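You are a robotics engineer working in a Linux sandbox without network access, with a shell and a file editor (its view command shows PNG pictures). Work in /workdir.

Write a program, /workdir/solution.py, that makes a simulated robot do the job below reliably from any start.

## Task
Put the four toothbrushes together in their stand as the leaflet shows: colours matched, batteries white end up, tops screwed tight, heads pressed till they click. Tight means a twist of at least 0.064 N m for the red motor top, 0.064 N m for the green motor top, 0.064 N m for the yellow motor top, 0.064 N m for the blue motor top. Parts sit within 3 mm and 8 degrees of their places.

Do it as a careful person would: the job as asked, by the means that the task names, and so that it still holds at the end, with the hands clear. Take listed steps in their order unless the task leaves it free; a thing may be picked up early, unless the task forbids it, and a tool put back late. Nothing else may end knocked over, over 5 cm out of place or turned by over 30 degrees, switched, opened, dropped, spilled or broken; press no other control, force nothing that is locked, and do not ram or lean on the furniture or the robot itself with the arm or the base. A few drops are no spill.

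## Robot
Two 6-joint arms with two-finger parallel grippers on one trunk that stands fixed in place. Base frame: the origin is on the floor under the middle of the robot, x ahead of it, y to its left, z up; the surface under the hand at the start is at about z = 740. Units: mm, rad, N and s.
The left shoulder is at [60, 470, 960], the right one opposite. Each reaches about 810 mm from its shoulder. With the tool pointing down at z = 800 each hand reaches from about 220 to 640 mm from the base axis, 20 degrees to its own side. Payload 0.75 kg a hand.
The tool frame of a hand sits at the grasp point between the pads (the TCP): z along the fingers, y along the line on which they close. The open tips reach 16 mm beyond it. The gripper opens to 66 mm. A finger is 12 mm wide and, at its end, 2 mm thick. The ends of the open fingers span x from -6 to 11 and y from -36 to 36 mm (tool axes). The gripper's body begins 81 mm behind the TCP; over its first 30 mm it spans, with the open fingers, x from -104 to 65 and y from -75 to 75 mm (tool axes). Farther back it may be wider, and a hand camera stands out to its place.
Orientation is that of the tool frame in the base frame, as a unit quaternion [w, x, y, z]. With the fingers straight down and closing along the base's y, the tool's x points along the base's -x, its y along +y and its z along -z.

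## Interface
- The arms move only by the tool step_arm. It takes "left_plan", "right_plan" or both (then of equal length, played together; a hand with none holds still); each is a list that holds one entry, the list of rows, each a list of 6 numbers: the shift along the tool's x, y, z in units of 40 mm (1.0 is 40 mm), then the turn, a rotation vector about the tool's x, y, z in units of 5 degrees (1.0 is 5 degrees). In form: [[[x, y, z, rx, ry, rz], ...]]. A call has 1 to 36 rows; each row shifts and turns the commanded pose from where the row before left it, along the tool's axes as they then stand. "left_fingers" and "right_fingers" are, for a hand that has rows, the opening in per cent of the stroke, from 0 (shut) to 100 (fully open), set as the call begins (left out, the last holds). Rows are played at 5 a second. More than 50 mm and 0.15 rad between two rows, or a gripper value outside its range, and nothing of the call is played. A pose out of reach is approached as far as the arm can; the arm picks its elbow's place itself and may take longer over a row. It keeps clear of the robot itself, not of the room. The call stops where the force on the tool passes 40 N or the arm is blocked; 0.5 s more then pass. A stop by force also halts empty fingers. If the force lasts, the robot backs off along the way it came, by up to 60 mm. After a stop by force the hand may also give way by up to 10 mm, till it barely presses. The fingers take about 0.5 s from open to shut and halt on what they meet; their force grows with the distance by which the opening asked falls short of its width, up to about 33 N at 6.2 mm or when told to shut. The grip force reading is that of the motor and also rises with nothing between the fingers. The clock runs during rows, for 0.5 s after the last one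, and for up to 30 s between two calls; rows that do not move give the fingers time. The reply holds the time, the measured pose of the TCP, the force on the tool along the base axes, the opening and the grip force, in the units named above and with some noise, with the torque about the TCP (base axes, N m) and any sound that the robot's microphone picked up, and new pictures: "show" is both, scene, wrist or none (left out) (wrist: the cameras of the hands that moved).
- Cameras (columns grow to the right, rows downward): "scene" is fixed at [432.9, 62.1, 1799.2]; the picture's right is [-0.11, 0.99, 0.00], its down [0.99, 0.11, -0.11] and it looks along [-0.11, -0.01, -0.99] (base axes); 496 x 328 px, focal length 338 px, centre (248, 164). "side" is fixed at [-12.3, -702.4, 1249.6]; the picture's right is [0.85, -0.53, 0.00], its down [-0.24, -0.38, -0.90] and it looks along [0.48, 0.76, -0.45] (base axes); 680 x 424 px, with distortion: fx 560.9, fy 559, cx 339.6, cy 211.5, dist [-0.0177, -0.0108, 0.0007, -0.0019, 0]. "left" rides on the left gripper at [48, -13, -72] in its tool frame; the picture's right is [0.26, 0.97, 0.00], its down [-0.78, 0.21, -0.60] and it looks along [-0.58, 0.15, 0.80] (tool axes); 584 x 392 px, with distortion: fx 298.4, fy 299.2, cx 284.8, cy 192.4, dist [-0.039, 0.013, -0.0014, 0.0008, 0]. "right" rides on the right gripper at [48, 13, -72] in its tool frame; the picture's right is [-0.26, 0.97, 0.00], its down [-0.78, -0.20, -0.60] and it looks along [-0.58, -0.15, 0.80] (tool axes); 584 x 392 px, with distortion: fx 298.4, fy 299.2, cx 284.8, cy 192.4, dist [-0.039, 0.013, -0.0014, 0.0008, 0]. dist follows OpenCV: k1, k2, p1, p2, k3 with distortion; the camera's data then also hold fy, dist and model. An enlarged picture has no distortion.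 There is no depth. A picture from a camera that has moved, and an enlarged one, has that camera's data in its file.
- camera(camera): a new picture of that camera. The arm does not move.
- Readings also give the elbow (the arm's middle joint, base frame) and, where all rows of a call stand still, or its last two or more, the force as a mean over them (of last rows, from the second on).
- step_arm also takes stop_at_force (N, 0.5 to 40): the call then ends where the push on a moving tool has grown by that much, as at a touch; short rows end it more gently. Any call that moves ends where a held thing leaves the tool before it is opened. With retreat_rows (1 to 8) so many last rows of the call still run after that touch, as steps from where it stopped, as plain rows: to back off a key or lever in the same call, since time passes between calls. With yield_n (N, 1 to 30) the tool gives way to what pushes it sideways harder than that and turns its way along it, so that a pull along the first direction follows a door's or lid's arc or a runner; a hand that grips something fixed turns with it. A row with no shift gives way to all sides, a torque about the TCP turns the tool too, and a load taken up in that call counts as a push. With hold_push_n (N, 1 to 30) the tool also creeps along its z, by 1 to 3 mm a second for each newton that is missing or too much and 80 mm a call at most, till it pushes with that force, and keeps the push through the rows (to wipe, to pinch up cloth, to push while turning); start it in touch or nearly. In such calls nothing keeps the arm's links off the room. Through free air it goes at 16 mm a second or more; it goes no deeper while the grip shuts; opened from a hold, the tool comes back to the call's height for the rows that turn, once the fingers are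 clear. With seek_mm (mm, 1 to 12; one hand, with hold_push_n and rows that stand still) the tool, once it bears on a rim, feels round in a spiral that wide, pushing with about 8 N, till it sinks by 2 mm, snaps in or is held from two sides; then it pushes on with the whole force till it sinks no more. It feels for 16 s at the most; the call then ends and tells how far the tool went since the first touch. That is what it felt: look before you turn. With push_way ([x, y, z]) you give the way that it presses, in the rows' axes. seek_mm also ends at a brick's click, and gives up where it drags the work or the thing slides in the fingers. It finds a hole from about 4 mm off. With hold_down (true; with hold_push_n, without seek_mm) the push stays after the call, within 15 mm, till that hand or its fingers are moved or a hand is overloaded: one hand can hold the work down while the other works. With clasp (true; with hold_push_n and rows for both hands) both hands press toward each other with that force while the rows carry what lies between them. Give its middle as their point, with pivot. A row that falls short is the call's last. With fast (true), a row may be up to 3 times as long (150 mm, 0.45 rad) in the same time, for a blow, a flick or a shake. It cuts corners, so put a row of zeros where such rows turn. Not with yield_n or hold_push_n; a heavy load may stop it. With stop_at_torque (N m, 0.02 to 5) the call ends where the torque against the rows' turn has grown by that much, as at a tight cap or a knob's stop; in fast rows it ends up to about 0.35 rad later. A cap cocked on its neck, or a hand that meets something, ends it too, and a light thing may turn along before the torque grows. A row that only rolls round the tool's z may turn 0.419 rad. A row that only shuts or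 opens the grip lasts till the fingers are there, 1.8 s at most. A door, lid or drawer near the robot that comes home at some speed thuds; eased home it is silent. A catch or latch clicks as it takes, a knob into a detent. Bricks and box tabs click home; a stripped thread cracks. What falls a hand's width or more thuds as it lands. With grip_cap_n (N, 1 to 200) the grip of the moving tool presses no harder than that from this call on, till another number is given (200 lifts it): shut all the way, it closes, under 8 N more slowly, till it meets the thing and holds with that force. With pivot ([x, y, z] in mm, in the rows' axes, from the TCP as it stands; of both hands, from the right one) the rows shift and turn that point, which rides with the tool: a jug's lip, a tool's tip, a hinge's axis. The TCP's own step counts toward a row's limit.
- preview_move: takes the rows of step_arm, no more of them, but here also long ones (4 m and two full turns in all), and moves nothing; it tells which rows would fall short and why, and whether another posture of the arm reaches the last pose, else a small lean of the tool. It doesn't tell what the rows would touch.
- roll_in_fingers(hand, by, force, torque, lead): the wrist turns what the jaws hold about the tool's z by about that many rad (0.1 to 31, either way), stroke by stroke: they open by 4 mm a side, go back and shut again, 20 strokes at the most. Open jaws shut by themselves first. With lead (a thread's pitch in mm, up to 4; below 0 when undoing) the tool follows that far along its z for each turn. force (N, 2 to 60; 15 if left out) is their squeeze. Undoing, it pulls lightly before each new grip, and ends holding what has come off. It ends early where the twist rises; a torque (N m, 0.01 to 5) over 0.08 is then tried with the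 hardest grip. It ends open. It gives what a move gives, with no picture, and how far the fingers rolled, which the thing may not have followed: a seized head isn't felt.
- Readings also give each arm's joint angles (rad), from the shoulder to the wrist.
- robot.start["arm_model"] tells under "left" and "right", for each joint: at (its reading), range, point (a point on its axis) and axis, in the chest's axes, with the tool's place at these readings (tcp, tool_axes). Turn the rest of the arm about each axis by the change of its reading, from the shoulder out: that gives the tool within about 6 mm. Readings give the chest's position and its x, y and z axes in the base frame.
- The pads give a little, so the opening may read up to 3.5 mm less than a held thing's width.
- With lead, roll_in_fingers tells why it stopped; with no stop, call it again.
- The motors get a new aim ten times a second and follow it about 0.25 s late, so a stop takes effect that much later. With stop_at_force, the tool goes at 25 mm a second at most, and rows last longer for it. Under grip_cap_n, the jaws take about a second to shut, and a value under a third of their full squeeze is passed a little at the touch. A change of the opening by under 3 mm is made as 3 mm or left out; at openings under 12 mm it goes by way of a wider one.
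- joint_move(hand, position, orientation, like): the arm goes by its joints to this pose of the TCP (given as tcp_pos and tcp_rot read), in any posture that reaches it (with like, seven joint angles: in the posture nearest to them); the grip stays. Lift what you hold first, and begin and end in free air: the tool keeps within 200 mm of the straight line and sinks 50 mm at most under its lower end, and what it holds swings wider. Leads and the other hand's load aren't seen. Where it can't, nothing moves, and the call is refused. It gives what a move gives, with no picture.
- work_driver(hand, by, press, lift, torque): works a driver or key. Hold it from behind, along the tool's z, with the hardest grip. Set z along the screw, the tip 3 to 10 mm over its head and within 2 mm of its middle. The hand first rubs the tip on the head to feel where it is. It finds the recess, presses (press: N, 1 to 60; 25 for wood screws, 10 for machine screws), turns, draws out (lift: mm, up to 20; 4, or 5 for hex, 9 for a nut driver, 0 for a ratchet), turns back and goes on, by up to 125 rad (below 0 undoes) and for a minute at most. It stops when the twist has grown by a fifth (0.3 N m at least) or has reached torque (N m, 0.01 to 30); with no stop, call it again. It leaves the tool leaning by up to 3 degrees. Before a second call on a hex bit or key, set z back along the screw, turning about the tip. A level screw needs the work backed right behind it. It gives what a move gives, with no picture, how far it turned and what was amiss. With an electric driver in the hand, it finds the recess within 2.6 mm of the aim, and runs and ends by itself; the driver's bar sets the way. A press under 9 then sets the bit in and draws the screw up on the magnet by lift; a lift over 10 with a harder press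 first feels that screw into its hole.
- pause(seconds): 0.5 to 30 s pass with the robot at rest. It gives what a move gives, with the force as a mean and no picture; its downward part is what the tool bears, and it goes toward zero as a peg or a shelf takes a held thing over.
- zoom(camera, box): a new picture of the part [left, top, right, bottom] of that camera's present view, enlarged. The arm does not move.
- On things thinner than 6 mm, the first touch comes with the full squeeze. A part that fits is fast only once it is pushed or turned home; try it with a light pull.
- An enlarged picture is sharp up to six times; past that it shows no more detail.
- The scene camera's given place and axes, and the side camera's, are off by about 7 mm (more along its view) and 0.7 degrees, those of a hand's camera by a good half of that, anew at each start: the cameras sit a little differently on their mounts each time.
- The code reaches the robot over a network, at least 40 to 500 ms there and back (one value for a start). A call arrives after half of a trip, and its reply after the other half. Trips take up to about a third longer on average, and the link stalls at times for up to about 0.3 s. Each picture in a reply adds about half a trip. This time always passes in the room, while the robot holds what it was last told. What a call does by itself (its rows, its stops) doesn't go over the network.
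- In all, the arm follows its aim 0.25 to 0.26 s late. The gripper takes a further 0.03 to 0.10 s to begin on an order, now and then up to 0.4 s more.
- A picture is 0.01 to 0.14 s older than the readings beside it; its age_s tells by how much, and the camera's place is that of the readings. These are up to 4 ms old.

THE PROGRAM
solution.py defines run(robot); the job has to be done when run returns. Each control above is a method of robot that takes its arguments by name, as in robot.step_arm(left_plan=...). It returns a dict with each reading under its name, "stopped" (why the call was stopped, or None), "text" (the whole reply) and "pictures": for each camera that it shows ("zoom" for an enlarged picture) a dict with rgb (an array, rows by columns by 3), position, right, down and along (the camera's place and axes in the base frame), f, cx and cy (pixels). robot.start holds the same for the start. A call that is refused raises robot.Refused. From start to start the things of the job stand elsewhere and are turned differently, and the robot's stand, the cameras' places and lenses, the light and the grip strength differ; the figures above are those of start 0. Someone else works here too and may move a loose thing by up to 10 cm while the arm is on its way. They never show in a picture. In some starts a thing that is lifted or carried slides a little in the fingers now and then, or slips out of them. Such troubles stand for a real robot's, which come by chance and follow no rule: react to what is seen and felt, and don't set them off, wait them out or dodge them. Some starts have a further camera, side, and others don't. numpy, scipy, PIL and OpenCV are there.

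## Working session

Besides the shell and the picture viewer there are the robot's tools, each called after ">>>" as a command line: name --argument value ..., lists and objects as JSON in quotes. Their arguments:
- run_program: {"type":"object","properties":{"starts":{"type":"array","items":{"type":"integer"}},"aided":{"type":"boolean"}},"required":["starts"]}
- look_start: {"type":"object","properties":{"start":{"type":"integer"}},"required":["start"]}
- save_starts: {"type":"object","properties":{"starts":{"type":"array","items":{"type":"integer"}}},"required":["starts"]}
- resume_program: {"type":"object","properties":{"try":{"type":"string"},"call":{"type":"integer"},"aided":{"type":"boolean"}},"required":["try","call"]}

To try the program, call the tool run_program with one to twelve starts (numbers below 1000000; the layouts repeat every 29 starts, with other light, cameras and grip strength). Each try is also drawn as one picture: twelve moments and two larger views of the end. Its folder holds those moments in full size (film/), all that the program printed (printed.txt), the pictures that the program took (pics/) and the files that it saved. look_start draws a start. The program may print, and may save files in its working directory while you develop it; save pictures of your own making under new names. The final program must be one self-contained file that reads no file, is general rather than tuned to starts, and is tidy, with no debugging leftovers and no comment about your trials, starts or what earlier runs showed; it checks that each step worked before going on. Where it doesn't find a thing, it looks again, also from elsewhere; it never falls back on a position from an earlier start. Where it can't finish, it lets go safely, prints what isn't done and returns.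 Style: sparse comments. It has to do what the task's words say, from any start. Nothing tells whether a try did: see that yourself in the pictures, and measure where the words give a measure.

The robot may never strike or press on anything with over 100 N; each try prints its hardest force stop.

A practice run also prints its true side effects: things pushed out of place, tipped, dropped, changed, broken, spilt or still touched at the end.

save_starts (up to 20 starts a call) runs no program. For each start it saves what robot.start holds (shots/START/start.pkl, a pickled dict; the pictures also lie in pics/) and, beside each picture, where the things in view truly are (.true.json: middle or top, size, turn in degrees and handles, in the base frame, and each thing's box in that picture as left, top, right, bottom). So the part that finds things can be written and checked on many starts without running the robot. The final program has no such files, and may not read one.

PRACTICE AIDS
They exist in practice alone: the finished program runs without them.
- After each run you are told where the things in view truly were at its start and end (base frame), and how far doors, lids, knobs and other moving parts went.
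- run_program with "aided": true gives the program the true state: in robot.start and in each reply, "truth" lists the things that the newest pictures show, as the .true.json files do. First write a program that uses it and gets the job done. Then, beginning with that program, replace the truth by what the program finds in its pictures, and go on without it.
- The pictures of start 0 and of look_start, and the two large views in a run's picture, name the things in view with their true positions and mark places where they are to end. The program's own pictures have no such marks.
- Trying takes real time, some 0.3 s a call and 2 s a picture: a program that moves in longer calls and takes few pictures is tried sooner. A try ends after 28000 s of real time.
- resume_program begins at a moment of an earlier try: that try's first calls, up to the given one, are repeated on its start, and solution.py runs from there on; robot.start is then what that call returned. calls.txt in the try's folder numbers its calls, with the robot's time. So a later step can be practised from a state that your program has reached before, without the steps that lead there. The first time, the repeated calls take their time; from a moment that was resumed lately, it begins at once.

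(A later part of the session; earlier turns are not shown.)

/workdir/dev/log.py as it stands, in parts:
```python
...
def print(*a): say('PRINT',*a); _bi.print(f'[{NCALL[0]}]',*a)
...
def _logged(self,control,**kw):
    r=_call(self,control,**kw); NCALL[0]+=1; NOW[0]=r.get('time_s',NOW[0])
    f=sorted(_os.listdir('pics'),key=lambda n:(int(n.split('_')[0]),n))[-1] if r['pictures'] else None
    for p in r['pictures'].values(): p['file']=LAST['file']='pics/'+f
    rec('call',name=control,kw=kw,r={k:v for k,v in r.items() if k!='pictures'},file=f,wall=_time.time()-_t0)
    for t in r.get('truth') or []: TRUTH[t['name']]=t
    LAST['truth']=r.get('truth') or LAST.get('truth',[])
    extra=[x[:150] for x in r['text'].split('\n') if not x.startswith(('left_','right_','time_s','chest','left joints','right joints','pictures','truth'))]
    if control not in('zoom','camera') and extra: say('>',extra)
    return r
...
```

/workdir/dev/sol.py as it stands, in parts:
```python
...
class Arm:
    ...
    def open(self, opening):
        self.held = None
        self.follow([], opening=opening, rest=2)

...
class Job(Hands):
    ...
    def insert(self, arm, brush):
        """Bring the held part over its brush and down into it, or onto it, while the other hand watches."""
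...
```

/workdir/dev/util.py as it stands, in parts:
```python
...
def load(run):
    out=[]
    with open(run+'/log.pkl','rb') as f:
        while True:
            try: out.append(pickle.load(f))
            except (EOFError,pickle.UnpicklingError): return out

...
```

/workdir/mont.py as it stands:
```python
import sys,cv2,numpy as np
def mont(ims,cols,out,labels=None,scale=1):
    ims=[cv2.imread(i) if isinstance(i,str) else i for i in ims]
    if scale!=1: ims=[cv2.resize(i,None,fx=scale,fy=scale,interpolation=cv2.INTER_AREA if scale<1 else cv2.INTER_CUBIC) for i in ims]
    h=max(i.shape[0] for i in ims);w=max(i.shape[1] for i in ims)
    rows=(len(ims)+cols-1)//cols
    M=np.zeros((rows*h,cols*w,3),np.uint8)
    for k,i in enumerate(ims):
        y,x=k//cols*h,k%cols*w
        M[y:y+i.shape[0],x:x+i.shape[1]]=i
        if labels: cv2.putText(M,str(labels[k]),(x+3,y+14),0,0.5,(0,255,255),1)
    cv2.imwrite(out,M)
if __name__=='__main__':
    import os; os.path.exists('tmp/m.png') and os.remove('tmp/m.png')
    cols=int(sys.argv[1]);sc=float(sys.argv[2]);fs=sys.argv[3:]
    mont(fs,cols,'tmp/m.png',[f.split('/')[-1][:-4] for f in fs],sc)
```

View /workdir/runs/030_start5/film.png

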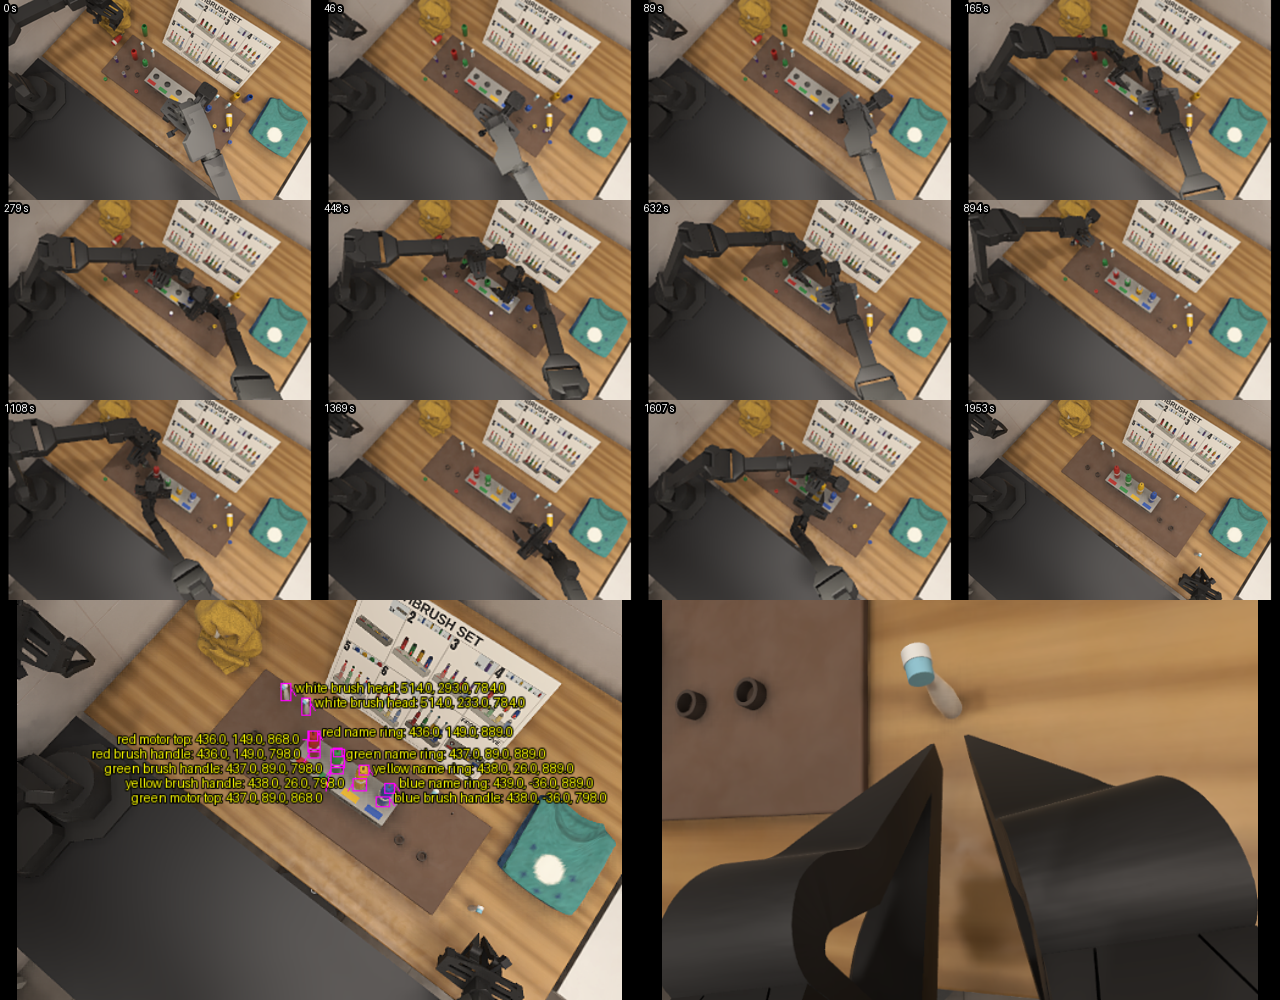

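```bash
cd /workdir && cat lv; sed -i "s/'pictures','truth'))/'pictures','truth','stops so far'))/" dev/log.py; for s in 5 0 6 1; do sed -i "/> \['stops so far: [0-9]*, the hardest at [0-9]* N'\]/d" runs/030_start$s/log.txt; done; W=200 ./lv 030_start5 680 741 'view'
```

```text
#!/bin/bash
# lv RUN from to [grep -v pattern]
awk -v a=$2 -v b=$3 '{n=substr($1,2)+0} n>=a&&n<=b' /workdir/runs/$1*/log.txt | grep -v "${4:-xxxx}" | cut -c1-${W:-210}
[683 1812s]   align left [-0.4 -0.   0.3] [0.78]
[683 1812s]   align right [-0.8  0.5  0.2] [0.88]
[683 1812s]   held foot [ 0.   0.4 -0. ] turn [ 1.8  1.  -0. ] [0.93]
[687 1817s]   settle [0.6 0.9 1.1] n 4 bend 0.69
[690 1822s]   bear 2.50  moved [  0.9   0.7 -23.9] foot [  1.1   1.4 125.5] F [-2.2, -2.7, 6.7] Tq [0.03, -0.08, -0.01]
[693 1825s]   align left [-0.2  3.2  1.5] [0.76]
[693 1825s]  inspect yellow ring True [-0.1  0.   1.2] [-0.4  0.2 -1. ] [0.66, 0.63, 0.18, 0.43] TRUE [438.0, 26.0, 889.0] t0 y-114.0
[693 1825s] plan head right cost 3.90 take 10 give 10 open 24.10 tip s 10.11 
[693 1825s] === MOUNT head blue brush
[693 1825s]  plan head right cost 3.90 take 10 give 10 open 24.10 tip s 10.11 
[696 1835s]  measure head True moved [ 0.9 -1.4  0.1] tilt 1 nudge [0. 0. 0.] [0.94, 0.25, 0.94, 0.42, 0.39, 0.94, 0.94, 0.94] TRUE [514.0, 233.0, 784.0] t0 y-90.0
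[696 1835s]  plan head right cost 3.45 take 10 give 10 open 24.10 tip s 10.11 
[699 1841s]  settle [-0.3  0.2  1.1] n 2 bend 1.18
[700 1842s]  settle [-0.4 -1.4 -0.1] n 1 bend 1.17
[701 1843s]  closed 12.90 23.20
[702 1845s]  insert
[704 1854s]   watch left from [ 17. 184.  38.]
[705 1854s]   align left [-4.7  0.8  0.1] [0.63]
[705 1854s]   align right [-2.6  0.5 -0.7] [0.4]
[705 1854s]   held foot [0.3 0.2 2.2] turn [  1.8 -11.5   0.1] [0.48, 0.32, 0.17, 0.25, 0.2, 0.3, 0.59, 0.17, 0.23]
[705 1854s]   !! insert the head has slid too far in the fingers
[705 1854s]  !! mount the head has slid too far in the fingers
[705 1854s] PRINT Trying again: the head has slid too far in the fingers.
[705 1854s] let_go
[705 1854s]  put_away
[705 1854s]   set_down
[707 1865s]    held foot [-0.4 -0.1  1. ] turn [-0.8  1.5  0. ] [0.74]
[708 1865s]    held foot [ 0.2 -0.2  0.1] turn [-1.   1.1  0. ] [0.74]
[711 1870s]    bear 1.50  moved [ 0.  -0.  -0.1] foot [ -59.8 -291.6  -13.8] F [2.1, 1.9, 5.0] Tq [0.02, 0.0, -0.01]
[713 1873s] === MOUNT head blue brush
[713 1873s]  plan head right cost 4.92 take -40 give -40 open 24.10 tip s 11.64 
[714 1879s]  > ["right hand out of reach, approached as far as the arm can: row 22 (row 22: the arm would meet the robot's body; short by 7.0 mm and 0.087 rad)", 'stops so far: 1, the hardest at 40 N'
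[715 1879s]  measure head True moved [-0.7  2.2  0. ] tilt 0 nudge [ 0.   0.  -0.1] [0.83, 0.25, 0.83, 0.26, 0.84, 0.83, 0.7, 0.83] TRUE [514.0, 233.0, 784.0] t0 y-90.0
[715 1879s]  plan head right cost 4.85 take -40 give -40 open 24.10 tip s 11.64 
[717 1882s]  measure head True moved [ 0.4  0.4 -0. ] tilt 0 nudge [0.  0.  0.2] [0.85, 0.25, 0.85, 0.5, 0.44, 0.84, 0.85, 0.85] TRUE [514.0, 233.0, 784.0] t0 y-90.0
[717 1882s]  plan head right cost 4.76 take -40 give -40 open 24.10 tip s 11.64 
[718 1885s]  > ["right hand out of reach, approached as far as the arm can: row 4 (row 4: the arm would meet the robot's body; short by 9.0 mm and 0.035 rad)", 'stops so far: 1, the hardest at 40 N']
[719 1886s]   > ["right hand out of reach, approached as far as the arm can: row 1 (row 1: the arm would meet the robot's body; short by 3.0 mm and 0.035 rad)", 'stops so far: 1, the hardest at 40 N']
[720 1887s]   > ["right hand out of reach, approached as far as the arm can: row 2 (row 2: the arm would meet the robot's body; short by 11.0 mm and 0.017 rad)", 'stops so far: 1, the hardest at 40 N'
[721 1888s]   > ["right hand out of reach, approached as far as the arm can: row 1 (row 1: the arm would meet the robot's body; short by 12.0 mm and 0.017 rad)", 'stops so far: 1, the hardest at 40 N'
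[722 1889s]   > ["right hand out of reach, approached as far as the arm can: row 1 (row 1: the arm would meet the robot's body; short by 20.0 mm and 0.035 rad)", 'stops so far: 1, the hardest at 40 N'
[722 1889s]  settle [ 52.5  21.4 -69. ] n 4 bend 2.65
[723 1890s]   > ["right hand out of reach, approached as far as the arm can: row 1 (row 1: the arm would meet the robot's body; short by 34.0 mm and 0.052 rad)", 'stops so far: 1, the hardest at 40 N'
[724 1891s]   > ["right hand out of reach, approached as far as the arm can: row 1 (row 1: the arm would meet the robot's body; short by 23.0 mm and 0.035 rad)", 'stops so far: 1, the hardest at 40 N'
[725 1892s]   > ["right hand out of reach, approached as far as the arm can: row 1 (row 1: the arm would meet the robot's body; short by 22.0 mm and 0.035 rad)", 'stops so far: 1, the hardest at 40 N'
[726 1893s]   > ["right hand out of reach, approached as far as the arm can: row 1 (row 1: the arm would meet the robot's body; short by 22.0 mm and 0.035 rad)", 'stops so far: 1, the hardest at 40 N'
[726 1893s]  settle [ 58.   22.9 -74.7] n 4 bend 2.66
[727 1894s]   !! close the fingers did not close on the part
[727 1894s]  !! mount the fingers did not close on the part
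[727 1894s] PRINT Trying again: the fingers did not close on the part.
[727 1894s] let_go
[728 1896s] === MOUNT head blue brush
[728 1896s]  plan head right cost 4.73 take -40 give -40 open 24.10 tip s 11.64 
[729 1898s]  > ["right hand out of reach, approached as far as the arm can: row 1 (row 1: the arm would meet the robot's body; short by 36.0 mm and 0.035 rad)", 'stops so far: 1, the hardest at 40 N']
[730 1898s]  measure head True moved [ 0.4  0.2 -0. ] tilt 0 nudge [ 0.   0.  -0.2] [0.18, 0.83, 0.84, 0.5, 0.52, 0.82, 0.83, 0.84] TRUE [514.0, 233.0, 784.0] t0 y-90.0
[730 1898s]  plan head right cost 4.73 take -40 give -40 open 24.10 tip s 11.64 
[731 1900s]  > ["right hand out of reach, approached as far as the arm can: row 2 (row 2: the arm would meet the robot's body; short by 7.0 mm and 0.017 rad)", 'stops so far: 1, the hardest at 40 N']
[732 1901s]   > ["right hand out of reach, approached as far as the arm can: row 1 (row 1: the arm would meet the robot's body; short by 6.0 mm and 0.035 rad)", 'stops so far: 1, the hardest at 40 N']
[733 1902s]   > ["right hand out of reach, approached as far as the arm can: row 1 (row 1: the arm would meet the robot's body; short by 20.0 mm and 0.035 rad)", 'stops so far: 1, the hardest at 40 N'
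[734 1903s]   > ["right hand out of reach, approached as far as the arm can: row 1 (row 1: the arm would meet the robot's body; short by 20.0 mm and 0.035 rad)", 'stops so far: 1, the hardest at 40 N'
[735 1904s]   > ["right hand out of reach, approached as far as the arm can: row 1 (row 1: the arm would meet the robot's body; short by 20.0 mm and 0.035 rad)", 'stops so far: 1, the hardest at 40 N'
[735 1904s]  settle [ 51.4  22.6 -68. ] n 4 bend 2.66
[736 1905s]   > ["right hand out of reach, approached as far as the arm can: row 1 (row 1: the arm would meet the robot's body; short by 34.0 mm and 0.052 rad)", 'stops so far: 1, the hardest at 40 N'
[737 1906s]   > ["right hand out of reach, approached as far as the arm can: row 1 (row 1: the arm would meet the robot's body; short by 22.0 mm and 0.035 rad)", 'stops so far: 1, the hardest at 40 N'
[738 1907s]   > ["right hand out of reach, approached as far as the arm can: row 1 (row 1: the arm would meet the robot's body; short by 22.0 mm and 0.035 rad)", 'stops so far: 1, the hardest at 40 N'
[739 1908s]   > ["right hand out of reach, approached as far as the arm can: row 1 (row 1: the arm would meet the robot's body; short by 22.0 mm and 0.035 rad)", 'stops so far: 1, the hardest at 40 N'
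[739 1908s]  settle [ 56.5  23.8 -73.7] n 4 bend 2.66
[740 1909s]   !! close the fingers did not close on the part
[740 1909s]  !! mount the fingers did not close on the part
[740 1909s] PRINT Trying again: the fingers did not close on the part.
[740 1909s] let_go
[741 1910s] === MOUNT head blue brush
[741 1910s]  plan head right cost 4.72 take -40 give -40 open 24.10 tip s 11.64 
```

```bash
cd /workdir && cat src/55_plans.py
```

```text
# ---------------------------------------------------------------- planning

AMPLE = 25.0
TILTS, SPINS = np.arange(-170, 181, 10) * DEG, np.arange(0, 360, 10) * DEG
# grips: height on the part's axis, how far the finger tips reach past it, spare opening, cost
GRIPS = {'handle': [(58, 10, 10, 0), (58, 6, 10, 0.5), (46, 9, 10, 0.6), (56, 3, 6, 2), (26, 5, 7, 2)],
         'battery': [(36, 6, 10, 0), (35, 3.5, 10, 0.4), (34, 2, 6, 1.5), (20, 3, 7, 2)],
         'top': [(30, 10, 10, 0), (30, 6, 10, 0.5), (37, 7, 8, 1), (30, 3, 6, 2), (11, 4, 6, 2.5)],
         'ring': [(4.4, 5, 10, 0), (4.4, 2.8, 10, 0), (5.2, 1.8, 10, 0.3), (6.2, 0.8, 10, 0.8), (6.2, 1, 5, 2)],
         'head': [(17, 7, 10, 0), (16, 3.5, 10, 0.6), (17, 5, 6, 1.5)]}
# straight moves at a grasp: back along the fingers, and up
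PICKING = [(0, 0), (15, 0), (35, 0), (65, 0), (0, 20), (0, 45)]
PLACING = [(0, 0), (0, 20), (0, 45), (0, 70)]


def tool_axes(heading, tilt):
    return rot_z(heading) @ rot_y(-tilt) @ DOWN


def grasp(height, depth, heading, tilt):
    """The tool's pose in the axes of a part."""
    R = tool_axes(heading, tilt)
    return pose(R, np.multiply.outer(height, UP) + (np.asarray(depth)[..., None] - 16) * R[..., 2])


def backed(T, back, up=0):
    return shifted(T, up * UP - back * T[..., :3, 2])


def grasps(kind):
    """All grasps of a part by grip, tilt and spin, their openings and what they cost in themselves."""
    height, depth, spare, cost = np.array(GRIPS[kind]).T[..., None, None]
    G = grasp(height, depth, SPINS, TILTS[:, None])
    cost = cost + np.zeros(G.shape[:3])
    if kind == 'head':
        on_bristles = (np.abs(np.sin(SPINS)) > 0.52) & (np.abs(TILTS)[:, None] < 55 * DEG)
        cost += np.where(on_bristles, np.inf, 2 * np.sin(SPINS) ** 2)
    return G, WIDTH[kind] + spare.ravel(), cost


class World:
    """Everything that stands on the table."""

    def __init__(self, stand):
        self.stand, self.parts, self.leaflet, self.cloths = stand, [], None, None
        self.brushes = {c: Brush(c, stand.hole(c, FLOOR)) for c in stand.colours}

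    def things(self, *without):
        return [t for t in self.parts + list(self.brushes.values()) if t.solids and t not in without]

    def perched(self, part):
        return any(norm((part.middle - brush.foot)[:2]) < 15 for brush in self.brushes.values())

    def room(self, T, balls, skip=(), other=None, ground=True):
        """The room that balls leave as they ride with each of the poses T. other are more balls."""
        X, r = apply(T, balls[:, :3]), balls[:, 3]
        room = np.full(X.shape[:-1], AMPLE)
        if ground and len(X):
            room = np.minimum(room, (self.stand.distance(X) - r) * np.where(r < 4.5, 8, 1))
        if self.leaflet and len(X):
            soft = self.cloths.distance(X) - r
            room = np.min([room, self.leaflet.distance(X) - r + 2, 4 + np.maximum(soft, soft / 6)], 0)
        low, high = X.min((0, 1), initial=np.inf), X.max((0, 1), initial=-np.inf)
        for thing in self.things(*skip):
            middle, reach = thing.middle, thing.length / 2 + 8 + AMPLE
            if norm(middle - np.clip(middle, low, high)) < reach + r.max():
                near = norm(X - middle) < reach + r
                steady = 2 * (abs(thing.axis[2]) < 0.5)
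                room[near] = np.minimum(room[near], thing.distance(X[near]) - (near * r)[near] + steady)
        for ball in () if other is None else other:
            if norm(ball[:3] - np.clip(ball[:3], low, high)) < AMPLE + ball[3] + r.max():
                room = np.minimum(room, norm(X - ball[:3]) - r - ball[3] - 3)
        return room.min(-1)

    def cost(self, arm, T, opening, moves, skip=(), other=None):
        """How awkward tool poses are for an arm, with the straight moves that start at them."""
        shape, T = T.shape[:-2], T.reshape(-1, 4, 4)
        cost, balls = np.full(len(T), np.inf), hand_balls(opening, arm.sign)
        q, slack = arm.solve_all(T)
        good = np.flatnonzero((slack > 0.08) & (T[:, 2, 2] < 0.4))
        room = np.full(len(T), AMPLE)
        for move in moves:
            moved = backed(T[good], *move)
            there, spare = arm.solve_all(moved)
            room[good] = np.minimum(room[good], self.room(moved, balls, skip, other))
            good = good[(spare > 0.03) & (np.abs(there - q[good]).max(-1) < 1) & (room[good] > -1.5)]
        tight = 8 / np.maximum(room[good], 1.5) + 4 * np.maximum(1.5 - room[good], 0)
        cost[good] = (tight + 0.12 / np.minimum(slack[good], 0.5) + 0.15 * np.abs(q[good, 3])
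                      + 0.05 * np.abs(q[good, 5]) + 0.4 / (q[good, 2] - 0.19) ** 2 + 1 + T[good, 2, 2])
        return cost.reshape(shape)


# an arm takes a part with one grasp; at the goal, the same grasp may have another spin
Move = namedtuple('Move', 'cost arm take give opening goal final')
# an arm turns a top clockwise through these tool poses, given in the axes of the brush
Stroke = namedtuple('Stroke', 'cost arm poses sweep')


class Planner:
    """Plans how a part gets to a goal, if need be by way of a place where the grip is changed."""

    def __init__(self, world, arms, part, avoid=()):
        self.world, self.arms, self.part = world, arms, part
        self.G, self.openings, self.own = grasps(part.kind)
        for G in avoid:
            self.own = self.own + 3 * (norm(self.G[..., :3, 2] - G[:3, 2]) < 0.3)

    def costs(self, arm, T, moves):
        return np.array([self.world.cost(arm, T @ G, opening, moves, [self.part])
                         for G, opening in zip(self.G, self.openings)])

    def taking(self, arm):
        """Of grasps that are equally good, the one nearest to the present posture is better."""
        way = np.abs(arm.solve_all(self.part.T @ self.G)[0] - arm.q).max(-1)
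        return self.costs(arm, self.part.T, PICKING) + np.minimum(way, 0.6)

    def seating(self, arm, goal):
        """Grasps are better from above, and where the camera sees the part's foot."""
        foot = apply(inv(self.G @ arm.camera), np.zeros(3))
        return (self.costs(arm, goal, PLACING) + (TILTS[:, None] / 1.1) ** 2
                + ramp(-foot[..., 1] / np.maximum(foot[..., 2], 1), 0.4, 0.6))

    def pair(self, arm, taking, giving, goal):
        if self.part.kind == 'head':
            total = taking + giving + self.own
            take = give = np.unravel_index(total.argmin(), total.shape)
        else:
            total = (taking + self.own).min(-1) + giving.min(-1)
            grip = np.unravel_index(total.argmin(), total.shape)
            take, give = (*grip, (taking + self.own)[grip].argmin()), (*grip, giving[grip].argmin())
        return Move(total.min(), arm, self.G[take], self.G[give], self.openings[take[0]], goal, True)

    def rest_poses(self):
        """Poses on free spots of the mat and the table where the part could be set down."""
        stand, part = self.world.stand, self.part
        spots = grid((290, 520), (-400, 400), 10)
        spots[:, 2] = stand.ground(spots)
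        rim = circle(0, part.length / 2 + 12, count=12)[0]
        spots = spots[(np.ptp(stand.ground(spots[:, None] + rim), axis=1) == 0) & (spots[:, 2] < DECK)]
        free = np.min([stand.distance(spots + 70 * UP), self.world.cloths.distance(spots)]
                      + [thing.distance(spots + 10 * UP) for thing in self.world.things(part)], 0)
        score = (np.minimum(free, 90) + 8 * np.minimum(stand.distance(spots[:, None] + rim + 9 * UP).min(1), 9)
                 - 0.05 * norm(spots - part.middle) - 0.2 * np.abs(spots[:, 0] - 380) + 2 * (spots[:, 2] - TABLE))
        lying = rot_z(np.arange(0, 360, 45) * DEG) @ rot_y(np.pi / 2)
        hull = Part(part.kind, part.colour, np.eye(4)).hull() - part.length / 2 * UP
        for _ in range(4):
            spot = spots[score.argmax()]
            score[norm(spots - spot) < 130] -= 1000
            for R in [np.eye(3), *lying]:
                yield pose(R, spot - (hull @ R[2]).min() * UP - part.length / 2 * R[:, 2])

    def plan(self, goal):
        takings = {arm: self.taking(arm) for arm in self.arms}
        seatings = {arm: self.seating(arm, goal) for arm in self.arms}
        best = min((self.pair(arm, takings[arm], seatings[arm], goal) for arm in self.arms), key=by_cost)
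        least = min((cost + self.own).min() for cost in takings.values()) + 7
        for count, T in enumerate(self.rest_poses()):
            if best.cost < least + count / 3:
                break
            there = {arm: self.costs(arm, T, PICKING) for arm in self.arms}
            first = min((self.pair(arm, takings[arm], there[arm], T) for arm in self.arms), key=by_cost)
            then = min(self.pair(arm, there[arm], seatings[arm], goal).cost for arm in self.arms)
            first = first._replace(cost=first.cost + min(then, 50) + 0.5 * (T[2, 2] < 0.5), final=False)
            best = min(best, first, key=by_cost)
        if best.cost == np.inf:
            raise Trouble(f'there is no way to take the {self.part}')
        return best


def by_cost(option):
    return option.cost


def plan_stroke(world, arm, brush, other=None):
    """The best turn that an arm can give the top of a brush."""
    headings, tilts = np.arange(0, -360, -5) * DEG, np.arange(-30, 91, 6) * DEG
    G = grasp(SEAT['top'] + 33, 9, headings, tilts[:, None])
    T = pose(p=brush.foot) @ G
    costs = world.cost(arm, T, WIDTH['top'] + 10, [(0, 0), (25, 0), (60, 0)], [brush], other)
    best = Stroke(np.inf, arm, None, 0)
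    for poses, cost, q in zip(G, costs, arm.solve_all(T)[0]):
        cost = np.where(np.abs(q - np.roll(q, 1, 0)).max(1) < 0.45, cost, np.inf)
        for count in (4, 6, 9, 13, 19, 25, 31, 37, 46, 56, 61):
            spans = (np.arange(len(cost))[:, None] + np.arange(count)) % len(cost)
            total = cost[spans].max(1) + (2 if other is not None else 7) * 20 / (count - 1)
            if total.min() < best.cost:
                best = Stroke(total.min(), arm, poses[spans[total.argmin()]], (count - 1) * 5 * DEG)
    return best


def plan_hold(world, arms, brush):
    """The arm and the grasp with which to hold a handle, and the stroke of the other arm."""
    headings, tilts = np.arange(0, 360, 5) * DEG, np.arange(60, 91, 5) * DEG
    G = grasp(np.array([46, 52, 58])[:, None, None], 6, headings, tilts[:, None]).reshape(-1, 4, 4)
    T, best = pose(p=brush.foot) @ G, (np.inf,)
    for holder, turner in (arms, arms[::-1]):
        costs = world.cost(holder, T, WIDTH['handle'] + 8, [(0, 0), (25, 0), (55, 0)], [brush])
        for _ in range(8):
            k = costs.argmin()
            if costs[k] + 2 < best[0]:
                stroke = plan_stroke(world, turner, brush, placed(T[k], hand_balls(WIDTH['handle'], holder.sign)))
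                if costs[k] + stroke.cost < best[0]:
                    best = (costs[k] + stroke.cost, holder, G[k], stroke)
            costs[norm(G[:, :3, 2] - G[k, :3, 2]) < 0.15] += 3
    if len(best) == 1:
        raise Trouble(f'the two hands do not fit round the {brush}')
    return best[1:]
```

```bash
cd /workdir && W=250 ./lv 030_start1 55 72 ; grep -h "out of reach" runs/030_start*/log.txt | sed 's/.*(row [0-9]*: //; s/;.*//' | sort | uniq -c; grep -n "out of reach" runs/030_start[06]/log.txt | cut -c1-200 | head; cat dev/util.py
```

```text
[55 164s]   view 075_right innov [0.7 0.1 1.4] nudge [ 0.5 -0.1  1. ]
[55 164s]   held foot [ 1.3  2.  -0.5] turn [ 0.5  0.5 -0. ] [0.82]
[58 166s]   held foot [-0.7  0.2 -0.5] turn [-0.1  0.6 -0. ] [0.84]
[62 171s]   settle [-0.8 -1.5 -1.3] n 4 bend 0.94
[65 176s]   bear 2.50  moved [ -0.1   1.  -27.3] foot [ 0.4  1.7 -0.1] F [-0.7, -0.6, 13.9] Tq [-0.32, 0.33, -0.03]
[68 179s]  inspect blue handle True [ 0.4  0.4 -0.4] [-0.   0.1 -0.5] [0.88, 0.88, 0.47, 0.53] TRUE [484.0, -84.0, 798.0] t0 y-157.0
[68 179s] plan red handle left cost 6.34 take -30 give -30 open 35.80 tip s 52.80 
[68 179s] === MOUNT handle red brush
[68 179s]  plan red handle left cost 6.34 take -30 give -30 open 35.80 tip s 52.80 
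[70 189s]  > ['the left forearm leant on something, up to 32 N', 'stops so far: 1', 'stopped in row 19 (left hand): the arm was blocked; the commanded pose is now the measured one']
[70 189s]  !! mount stopped in row 19 (left hand): the arm was blocked; the commanded pose is now the measured one
[70 189s] PRINT Trying again: stopped in row 19 (left hand): the arm was blocked; the commanded pose is now the measured one.
[70 189s] let_go
[70 189s] === MOUNT handle red brush
[70 189s]  plan red handle left cost 6.18 take -30 give -30 open 35.80 tip s 52.80 
[71 191s]  > ['the left forearm leant on something, up to 26 N', 'stops so far: 2', 'stopped in row 3 (left hand): the arm was blocked; the commanded pose is now the measured one']
[71 191s]  !! mount stopped in row 3 (left hand): the arm was blocked; the commanded pose is now the measured one
[71 191s] PRINT Trying again: stopped in row 3 (left hand): the arm was blocked; the commanded pose is now the measured one.
[71 191s] let_go
[71 191s] === MOUNT handle red brush
[71 191s]  plan red handle left cost 6.11 take -30 give -30 open 35.80 tip s 52.80 
[72 192s]  > ['the left forearm leant on something, up to 24 N', 'stops so far: 3', 'stopped in row 3 (left hand): the arm was blocked; the commanded pose is now the measured one']
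[72 192s]  !! mount stopped in row 3 (left hand): the arm was blocked; the commanded pose is now the measured one
[72 192s] PRINT Trying again: stopped in row 3 (left hand): the arm was blocked; the commanded pose is now the measured one.
[72 192s] let_go
[72 192s] === MOUNT handle red brush
[72 192s]  plan red handle left cost 6.08 take -30 give -30 open 35.80 tip s 52.80 
     55 the arm would meet the robot's body
runs/030_start0/log.txt:396:[532 1547s]  > ["right hand out of reach, approached as far as the arm can: row 34 (row 34: the arm would meet the robot's body; short by 9.0 mm and 0.017 rad)"]
runs/030_start0/log.txt:514:[675 2001s]  > ["left hand out of reach, approached as far as the arm can: row 31 (row 31: the arm would meet the robot's body; short by 8.0 mm and 0.017 rad)"]
runs/030_start6/log.txt:185:[231 576s]  > ["left hand out of reach, approached as far as the arm can: row 7 (row 7: the arm would meet the robot's body; short by 19.0 mm and 0.035 rad)"]
import sys,json,glob,pickle,os; sys.path.insert(0,'/workdir'); sys.path.insert(0,'/workdir/dev')
from sol import *
import sol
from mont import mont
np.set_printoptions(precision=2,suppress=True,linewidth=170)
def loadpic(f):
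    p=json.load(open(f[:-4]+'.json')); p['rgb']=cv2.imread(f)[:,:,::-1].copy(); return p
def canvas(v,k=1): return cv2.resize(np.clip(v.rgb[:,:,::-1]*255,0,255).astype(np.uint8),None,fx=k,fy=k,interpolation=cv2.INTER_CUBIC)
def dots(im,v,X,col=(255,0,255),k=1):
    for u in v.project(X[v.depth(X)>5]): cv2.circle(im,tuple(np.round(((u+.5)*k-.5)*8).astype(int)),5,col,-1,cv2.LINE_AA,3)
    return im
def load(run):
    out=[]
    with open(run+'/log.pkl','rb') as f:
        while True:
            try: out.append(pickle.load(f))
            except (EOFError,pickle.UnpicklingError): return out

def logview(run,x):
    v=View(loadpic(run+'/'+x['file']),x['gains']); v.T=x['T']
    if 'hidden' in x: v.hidden=np.unpackbits(x['hidden'])[:v.hidden.size].reshape(v.hidden.shape).astype(v.hidden.dtype)
    return v
def showfit(v,parts,k=1):
    im=canvas(v,k)
    for p in parts: dots(im,v,p.edges(v).X,k=k)
    return im
```

View /workdir/runs/030_start1/film.png

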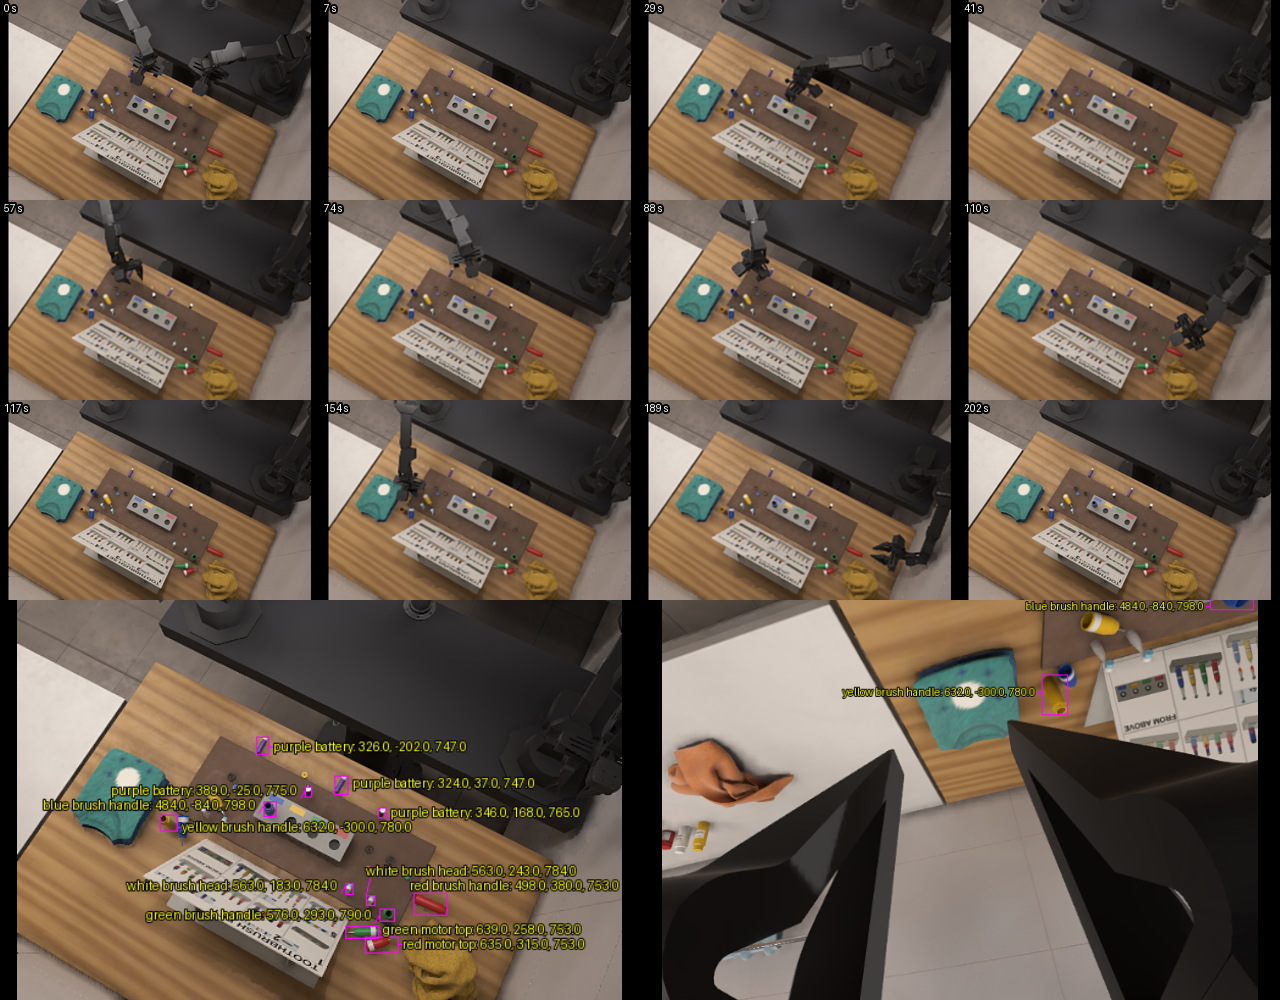

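```bash
cd /workdir && cat > tmp/a.py <<'EOF'
import sys; sys.path.insert(0,'dev')
from util import *
L=load('runs/030_start1')
for x in L:
    if x['kind']=='call' and 68<=x['n']<=76 and 'left_tcp_pos' in x['r']:
        r=x['r']; print(x['n'],x['name'],len(x['kw'].get('left_plan',[[]])[0]),r['left_tcp_pos'],r['left_joint angles'],r['left_elbow'],r['left_wrist_force'],r['left_wrist_torque'])
st=pickle.load(open('shots/1/start.pkl','rb'))
print(np.array(st['arm_model']['left']['range']))
for run,ns,side in (('030_start5',(714,718,722,726),'right'),('030_start0',(532,),'right'),('030_start0',(675,),'left'),('030_start6',(230,231,232),'left')):
    for x in load('runs/'+run):
        if x['kind']=='call' and x['n'] in ns and 'left_tcp_pos' in x['r']:
            r=x['r']; print(run,x['n'],r[side+'_tcp_pos'],r[side+'_joint angles'])
EOF
python3 tmp/a.py; cat src/38_hand.py
```

```text
69 step_arm 0 [468.8, 15.2, 815.7] [0.621, 0.853, 0.0, 1.34, 1.229, 0.777, -1.868] [276.1, 316.0, 1112.1] [-1.7, 1.3, 1.9] [0.01, 0.01, 0.01]
70 step_arm 23 [477.7, 428.9, 908.2] [-0.307, 0.393, 0.0, 1.888, 1.066, 1.248, -2.707] [221.9, 521.0, 1214.9] [-4.4, -4.9, 2.4] [0.03, -0.05, 0.02]
71 step_arm 8 [480.1, 426.6, 888.5] [-0.302, 0.454, 0.0, 1.869, 1.072, 1.246, -2.707] [237.0, 524.9, 1203.1] [4.5, 0.1, -3.4] [0.01, -0.03, 0.04]
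72 step_arm 8 [481.8, 426.0, 878.0] [-0.298, 0.487, 0.0, 1.854, 1.066, 1.246, -2.707] [244.9, 527.3, 1197.0] [5.6, 0.9, -3.3] [-0.01, 0.01, 0.06]
73 step_arm 8 [482.2, 425.5, 870.6] [-0.297, 0.51, 0.0, 1.847, 1.068, 1.246, -2.707] [249.9, 528.0, 1193.0] [3.0, 1.3, -1.9] [0.0, -0.01, 0.07]
74 step_arm 7 [485.6, 424.3, 848.4] [-0.291, 0.583, 0.0, 1.813, 1.068, 1.244, -2.705] [266.1, 532.2, 1177.8] [1.2, -1.1, -1.0] [-0.02, -0.04, 0.09]
75 step_arm 7 [485.2, 424.0, 843.0] [-0.29, 0.599, 0.0, 1.806, 1.063, 1.246, -2.705] [269.0, 531.9, 1174.2] [2.4, -0.4, -1.3] [0.11, -0.13, 0.18]
76 step_arm 23 [242.9, 475.7, 1144.9] [0.019, -0.836, 0.0, 2.004, -0.047, 1.51, -0.005] [-123.1, 473.9, 1205.0] [-1.1, -1.7, 3.5] [0.0, -0.12, 0.02]
[[-3.05  3.05]
 [-1.82  1.22]
 [ 0.    0.  ]
 [ 0.03  3.11]
 [-3.05  3.05]
 [-1.83  2.2 ]
 [-3.05  3.05]]
030_start5 714 [298.5, -354.8, 867.1] [0.731, -0.26, 0.0, 2.88, -2.061, 0.431, -0.456]
030_start5 718 [310.5, -338.7, 835.2] [0.691, -0.044, 0.0, 2.813, -2.365, 0.433, -0.309]
030_start5 722 [302.8, -342.7, 839.3] [0.688, -0.091, 0.0, 2.845, -2.379, 0.417, -0.281]
030_start5 726 [302.4, -343.1, 839.0] [0.688, -0.091, 0.0, 2.847, -2.379, 0.417, -0.281]
030_start0 532 [358.9, 39.3, 830.6] [1.297, 0.883, 0.0, 1.644, -2.1, 1.059, 2.613]
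030_start0 675 [370.2, -16.6, 828.8] [1.332, 0.951, 0.0, 1.445, -1.689, 1.211, 2.435]
030_start6 231 [274.1, 9.0, 810.5] [1.379, 0.654, 0.0, 1.637, -0.934, 0.862, 1.946]


# ---------------------------------------------------------------- the hand's shape

FINGER = np.array([(16.5, 6.2, 2.2), (-32, 22, 21), (-48, 28, 24), (-74, 23, 24)])


def finger_corners(opening, side):
    return np.array([[1 + x, side * (opening / 2 + y), z]
                     for z, half, thick in FINGER for x in (-half, half) for y in (-0.3, thick)])


def finger_balls():
    balls, z = [], 15.3
    while z > -70:
        half, thick = (np.interp(-z, -FINGER[:, 0], FINGER[:, k]) for k in (1, 2))
        r = 0.55 * thick
        balls += [(1 + x, 0.57 * thick, z, r) for x in np.linspace(-1, 1, 3) * (half - 0.85 * r)]
        z -= 1.2 * r + 1.5
    return np.array(balls)


FINGER_BALLS = finger_balls()
BODY_BALLS = np.array([(x, y, -85, 17) for x in (-13, 13) for y in np.linspace(-61, 61, 9)]
                      + [(x, y, z, 19) for x, z in ((-93, -109), (-71, -120)) for y in (-9, 9)]
                      + [(-40, 0, -120, 16)] + [(0, 0, z, 31) for z in range(-110, -201, -18)])


def hand_balls(opening, sign):
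    """The hand as balls in the tool's axes: rows of x, y, z and radius."""
    finger = FINGER_BALLS + [0, opening / 2, 0, 0]
    camera = [(52, 14 * sign, -82, 13), (34, 12 * sign, -88, 8)]
    return np.vstack([finger, finger * [1, -1, 1, 1], camera, BODY_BALLS])
```

```bash
cd /workdir && ls runs/030_start1/film; tail -9 runs/030_start1/calls.txt | cut -c1-250; cat > tmp/a.py <<'EOF'
import sys; sys.path.insert(0,'dev')
from util import *
L=load('runs/030_start1')
for x in L:
    if x['kind']=='call' and x['n'] in (70,75):
        print(x['r']['text'][-900:]); print(np.array(x['kw']['left_plan'][0]))
EOF
python3 tmp/a.py
```

```text
00_0s.png
01_7s.png
02_29s.png
03_41s.png
04_57s.png
05_74s.png
06_88s.png
07_110s.png
08_117s.png
09_154s.png
10_189s.png
11_202s.png
68 178.9 s zoom
69 184.8 s step_arm
70 189.1 s step_arm
71 190.7 s step_arm
72 192.3 s step_arm
73 193.8 s step_arm
74 195.4 s step_arm
75 197.1 s step_arm
76 202.3 s step_arm
0.696, 0.54, -0.193]
left_wrist_force: [-4.4, -4.9, 2.4]
left_wrist_torque: [0.03, -0.05, 0.02]
left_gripper_width: 36.0
left_grip_force: 0.0
left_joint angles: [-0.307, 0.393, 0.0, 1.888, 1.066, 1.248, -2.707]
left_elbow: [221.9, 521.0, 1214.9]
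right_tcp_pos: [248.9, -468.4, 1142.2]
right_tcp_rot: [0.239, 0.009, 0.971, 0.019]
right_wrist_force: [-0.3, 1.1, -2.3]
right_wrist_torque: [-0.03, -0.08, -0.02]
right_gripper_width: 36.2
right_grip_force: 0.1
right_joint angles: [-0.054, -0.831, 0.0, 2.016, 0.059, 1.477, -0.028]
right_elbow: [-121.2, -459.8, 1205.8]
left joints allow a turn about the tool's z of: [0.349, -5.76]
the left forearm leant on something, up to 32 N
chest position: [-0.2, -0.5, 960.1]
chest axes: [[1.0, 0.0, 0.0003], [0.0, 1.0, 0.0005], [-0.0003, -0.0005, 1.0]]
stops so far: 1
stopped in row 19 (left hand): the arm was blocked; the commanded pose is now the measured one
[[-0.01  0.27 -0.52 -0.18 -0.08  0.25]
 [ 0.    0.25 -0.52 -0.18 -0.07  0.26]
 [ 0.38  0.34 -0.78 -0.21  0.05  0.28]
 [ 0.39  0.27 -0.78 -0.2   0.05  0.27]
 [ 0.4   0.21 -0.78 -0.2   0.05  0.27]
 [ 0.39  0.14 -0.78 -0.2   0.04  0.26]
 [ 0.38  0.08 -0.77 -0.2   0.04  0.26]
 [ 0.37  0.02 -0.76 -0.2   0.04  0.26]
 [ 0.35 -0.04 -0.74 -0.2   0.04  0.25]
 [ 0.32 -0.09 -0.73 -0.2   0.04  0.25]
 [ 0.29 -0.14 -0.71 -0.21  0.04  0.25]
 [ 0.25 -0.19 -0.69 -0.21  0.03  0.24]
 [ 0.22 -0.22 -0.67 -0.22  0.03  0.24]
 [ 0.18 -0.25 -0.64 -0.23  0.03  0.24]
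 [ 0.1  -0.19 -0.43 -0.16  0.02  0.17]
 [ 0.03 -0.09 -0.18 -0.07  0.01  0.07]
 [ 0.85 -0.33  0.61  0.49 -0.35 -0.87]
 [ 0.67 -0.25  0.47  0.36 -0.26 -0.64]
 [ 0.67 -0.27  0.49  0.36 -0.26 -0.64]
 [ 0.47 -0.19  0.35  0.23 -0.19 -0.46]
 [ 0.21 -0.09  0.15  0.11 -0.08 -0.19]
 [-0.    0.    0.    0.   -0.   -0.  ]
 [-0.    0.    0.    0.   -0.   -0.  ]]
t_tcp_rot: [0.407, 0.681, 0.556, -0.248]
left_wrist_force: [2.4, -0.4, -1.3]
left_wrist_torque: [0.11, -0.13, 0.18]
left_gripper_width: 36.0
left_grip_force: 0.1
left_joint angles: [-0.29, 0.599, 0.0, 1.806, 1.063, 1.246, -2.705]
left_elbow: [269.0, 531.9, 1174.2]
right_tcp_pos: [249.0, -468.3, 1142.7]
right_tcp_rot: [0.24, 0.009, 0.971, 0.02]
right_wrist_force: [-1.2, 0.4, -1.0]
right_wrist_torque: [-0.03, -0.05, 0.0]
right_gripper_width: 36.2
right_grip_force: 0.1
right_joint angles: [-0.054, -0.831, 0.0, 2.016, 0.061, 1.477, -0.028]
right_elbow: [-121.2, -459.8, 1205.8]
left joints allow a turn about the tool's z of: [0.349, -5.76]
the left forearm leant on something, up to 21 N
chest position: [-0.0, -0.0, 960.1]
chest axes: [[1.0, 0.0, 0.0], [0.0, 1.0, 0.0], [0.0, 0.0, 1.0]]
stops so far: 6
stopped in row 3 (left hand): the arm was blocked; the commanded pose is now the measured one
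[[ 0.71 -0.17  0.1   0.08 -0.05 -0.59]
 [ 0.45 -0.1   0.05  0.04 -0.04 -0.35]
 [ 0.19 -0.04  0.02  0.01 -0.01 -0.15]
 [ 0.18 -0.16  0.17  0.15 -0.11 -0.26]
 [ 0.08 -0.07  0.07  0.06 -0.05 -0.11]
 [ 0.    0.    0.   -0.   -0.    0.  ]
 [ 0.    0.    0.   -0.   -0.    0.  ]]
```

```bash
cd /workdir && python3 -c "
import cv2
a=cv2.imread('runs/030_start1/film/10_189s.png'); print(a.shape)
h,w=a.shape[:2]
cv2.imwrite('tmp/m.png',cv2.resize(a[int(h*.3):,int(w*.6):],None,fx=3,fy=3,interpolation=cv2.INTER_CUBIC))"
cat > tmp/a.py <<'EOF'
import sys; sys.path.insert(0,'dev')
from util import *
import glob
Q=[]
for run in sorted(glob.glob('runs/0[23]*')):
    if not os.path.exists(run+'/log.pkl'): continue
    try: L=load(run)
    except Exception as e: continue
    for x in L:
        r=x.get('r') if isinstance(x,dict) else None
        if isinstance(r,dict) and 'left_joint angles' in r:
            for s,sg in(('left',-1),('right',1)):
                q=r[s+'_joint angles']; Q.append((q[5],q[6]*sg))
            if 'leant' in r.get('text',''): print(run,x['n'],[l for l in r['text'].split('\n') if 'leant' in l])
Q=np.array(Q)
for lo in np.arange(-3.2,3.2,.2):
    m=(Q[:,1]>=lo)&(Q[:,1]<lo+.2)
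    if m.any(): print(round(lo,1),m.sum(),np.sort(Q[m,0])[-3:])
EOF
python3 tmp/a.py
```

```text
(400, 640, 3)
runs/030_start1 70 ['the left forearm leant on something, up to 32 N']
runs/030_start1 71 ['the left forearm leant on something, up to 26 N']
runs/030_start1 72 ['the left forearm leant on something, up to 24 N']
runs/030_start1 73 ['the left forearm leant on something, up to 13 N']
runs/030_start1 74 ['the left forearm leant on something, up to 29 N']
runs/030_start1 75 ['the left forearm leant on something, up to 21 N']
-3.0 56 [1.68 1.72 1.73]
-2.8 150 [1.53 1.58 1.72]
-2.6 170 [1.49 1.5  1.69]
-2.4 181 [1.6  1.6  1.68]
-2.2 92 [1.29 1.34 1.59]
-2.0 387 [1.5  1.58 1.62]
-1.8 149 [1.35 1.39 1.42]
-1.6 107 [1.49 1.49 1.49]
-1.4 164 [1.74 1.81 1.83]
-1.2 101 [1.44 1.44 1.62]
-1.0 96 [1.55 1.64 1.65]
-0.8 98 [1.61 1.67 1.67]
-0.6 172 [1.52 1.53 1.56]
-0.4 199 [1.47 1.61 1.62]
-0.2 1800 [1.66 1.67 1.7 ]
0.0 1918 [1.61 1.61 1.62]
0.2 141 [1.57 1.59 1.7 ]
0.4 121 [1.55 1.57 1.62]
0.6 53 [1.6  1.61 1.61]
0.8 128 [1.61 1.64 1.68]
1.0 62 [1.72 1.72 1.74]
1.2 62 [1.46 1.46 1.62]
1.4 138 [1.72 1.73 1.88]
1.6 139 [1.52 1.52 1.52]
1.8 141 [1.43 1.44 1.63]
2.0 93 [1.36 1.36 1.4 ]
2.2 165 [1.49 1.63 1.65]
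2.4 248 [1.46 1.51 1.53]
2.6 188 [1.48 1.51 1.62]
2.8 27 [1.47 1.56 1.62]
```

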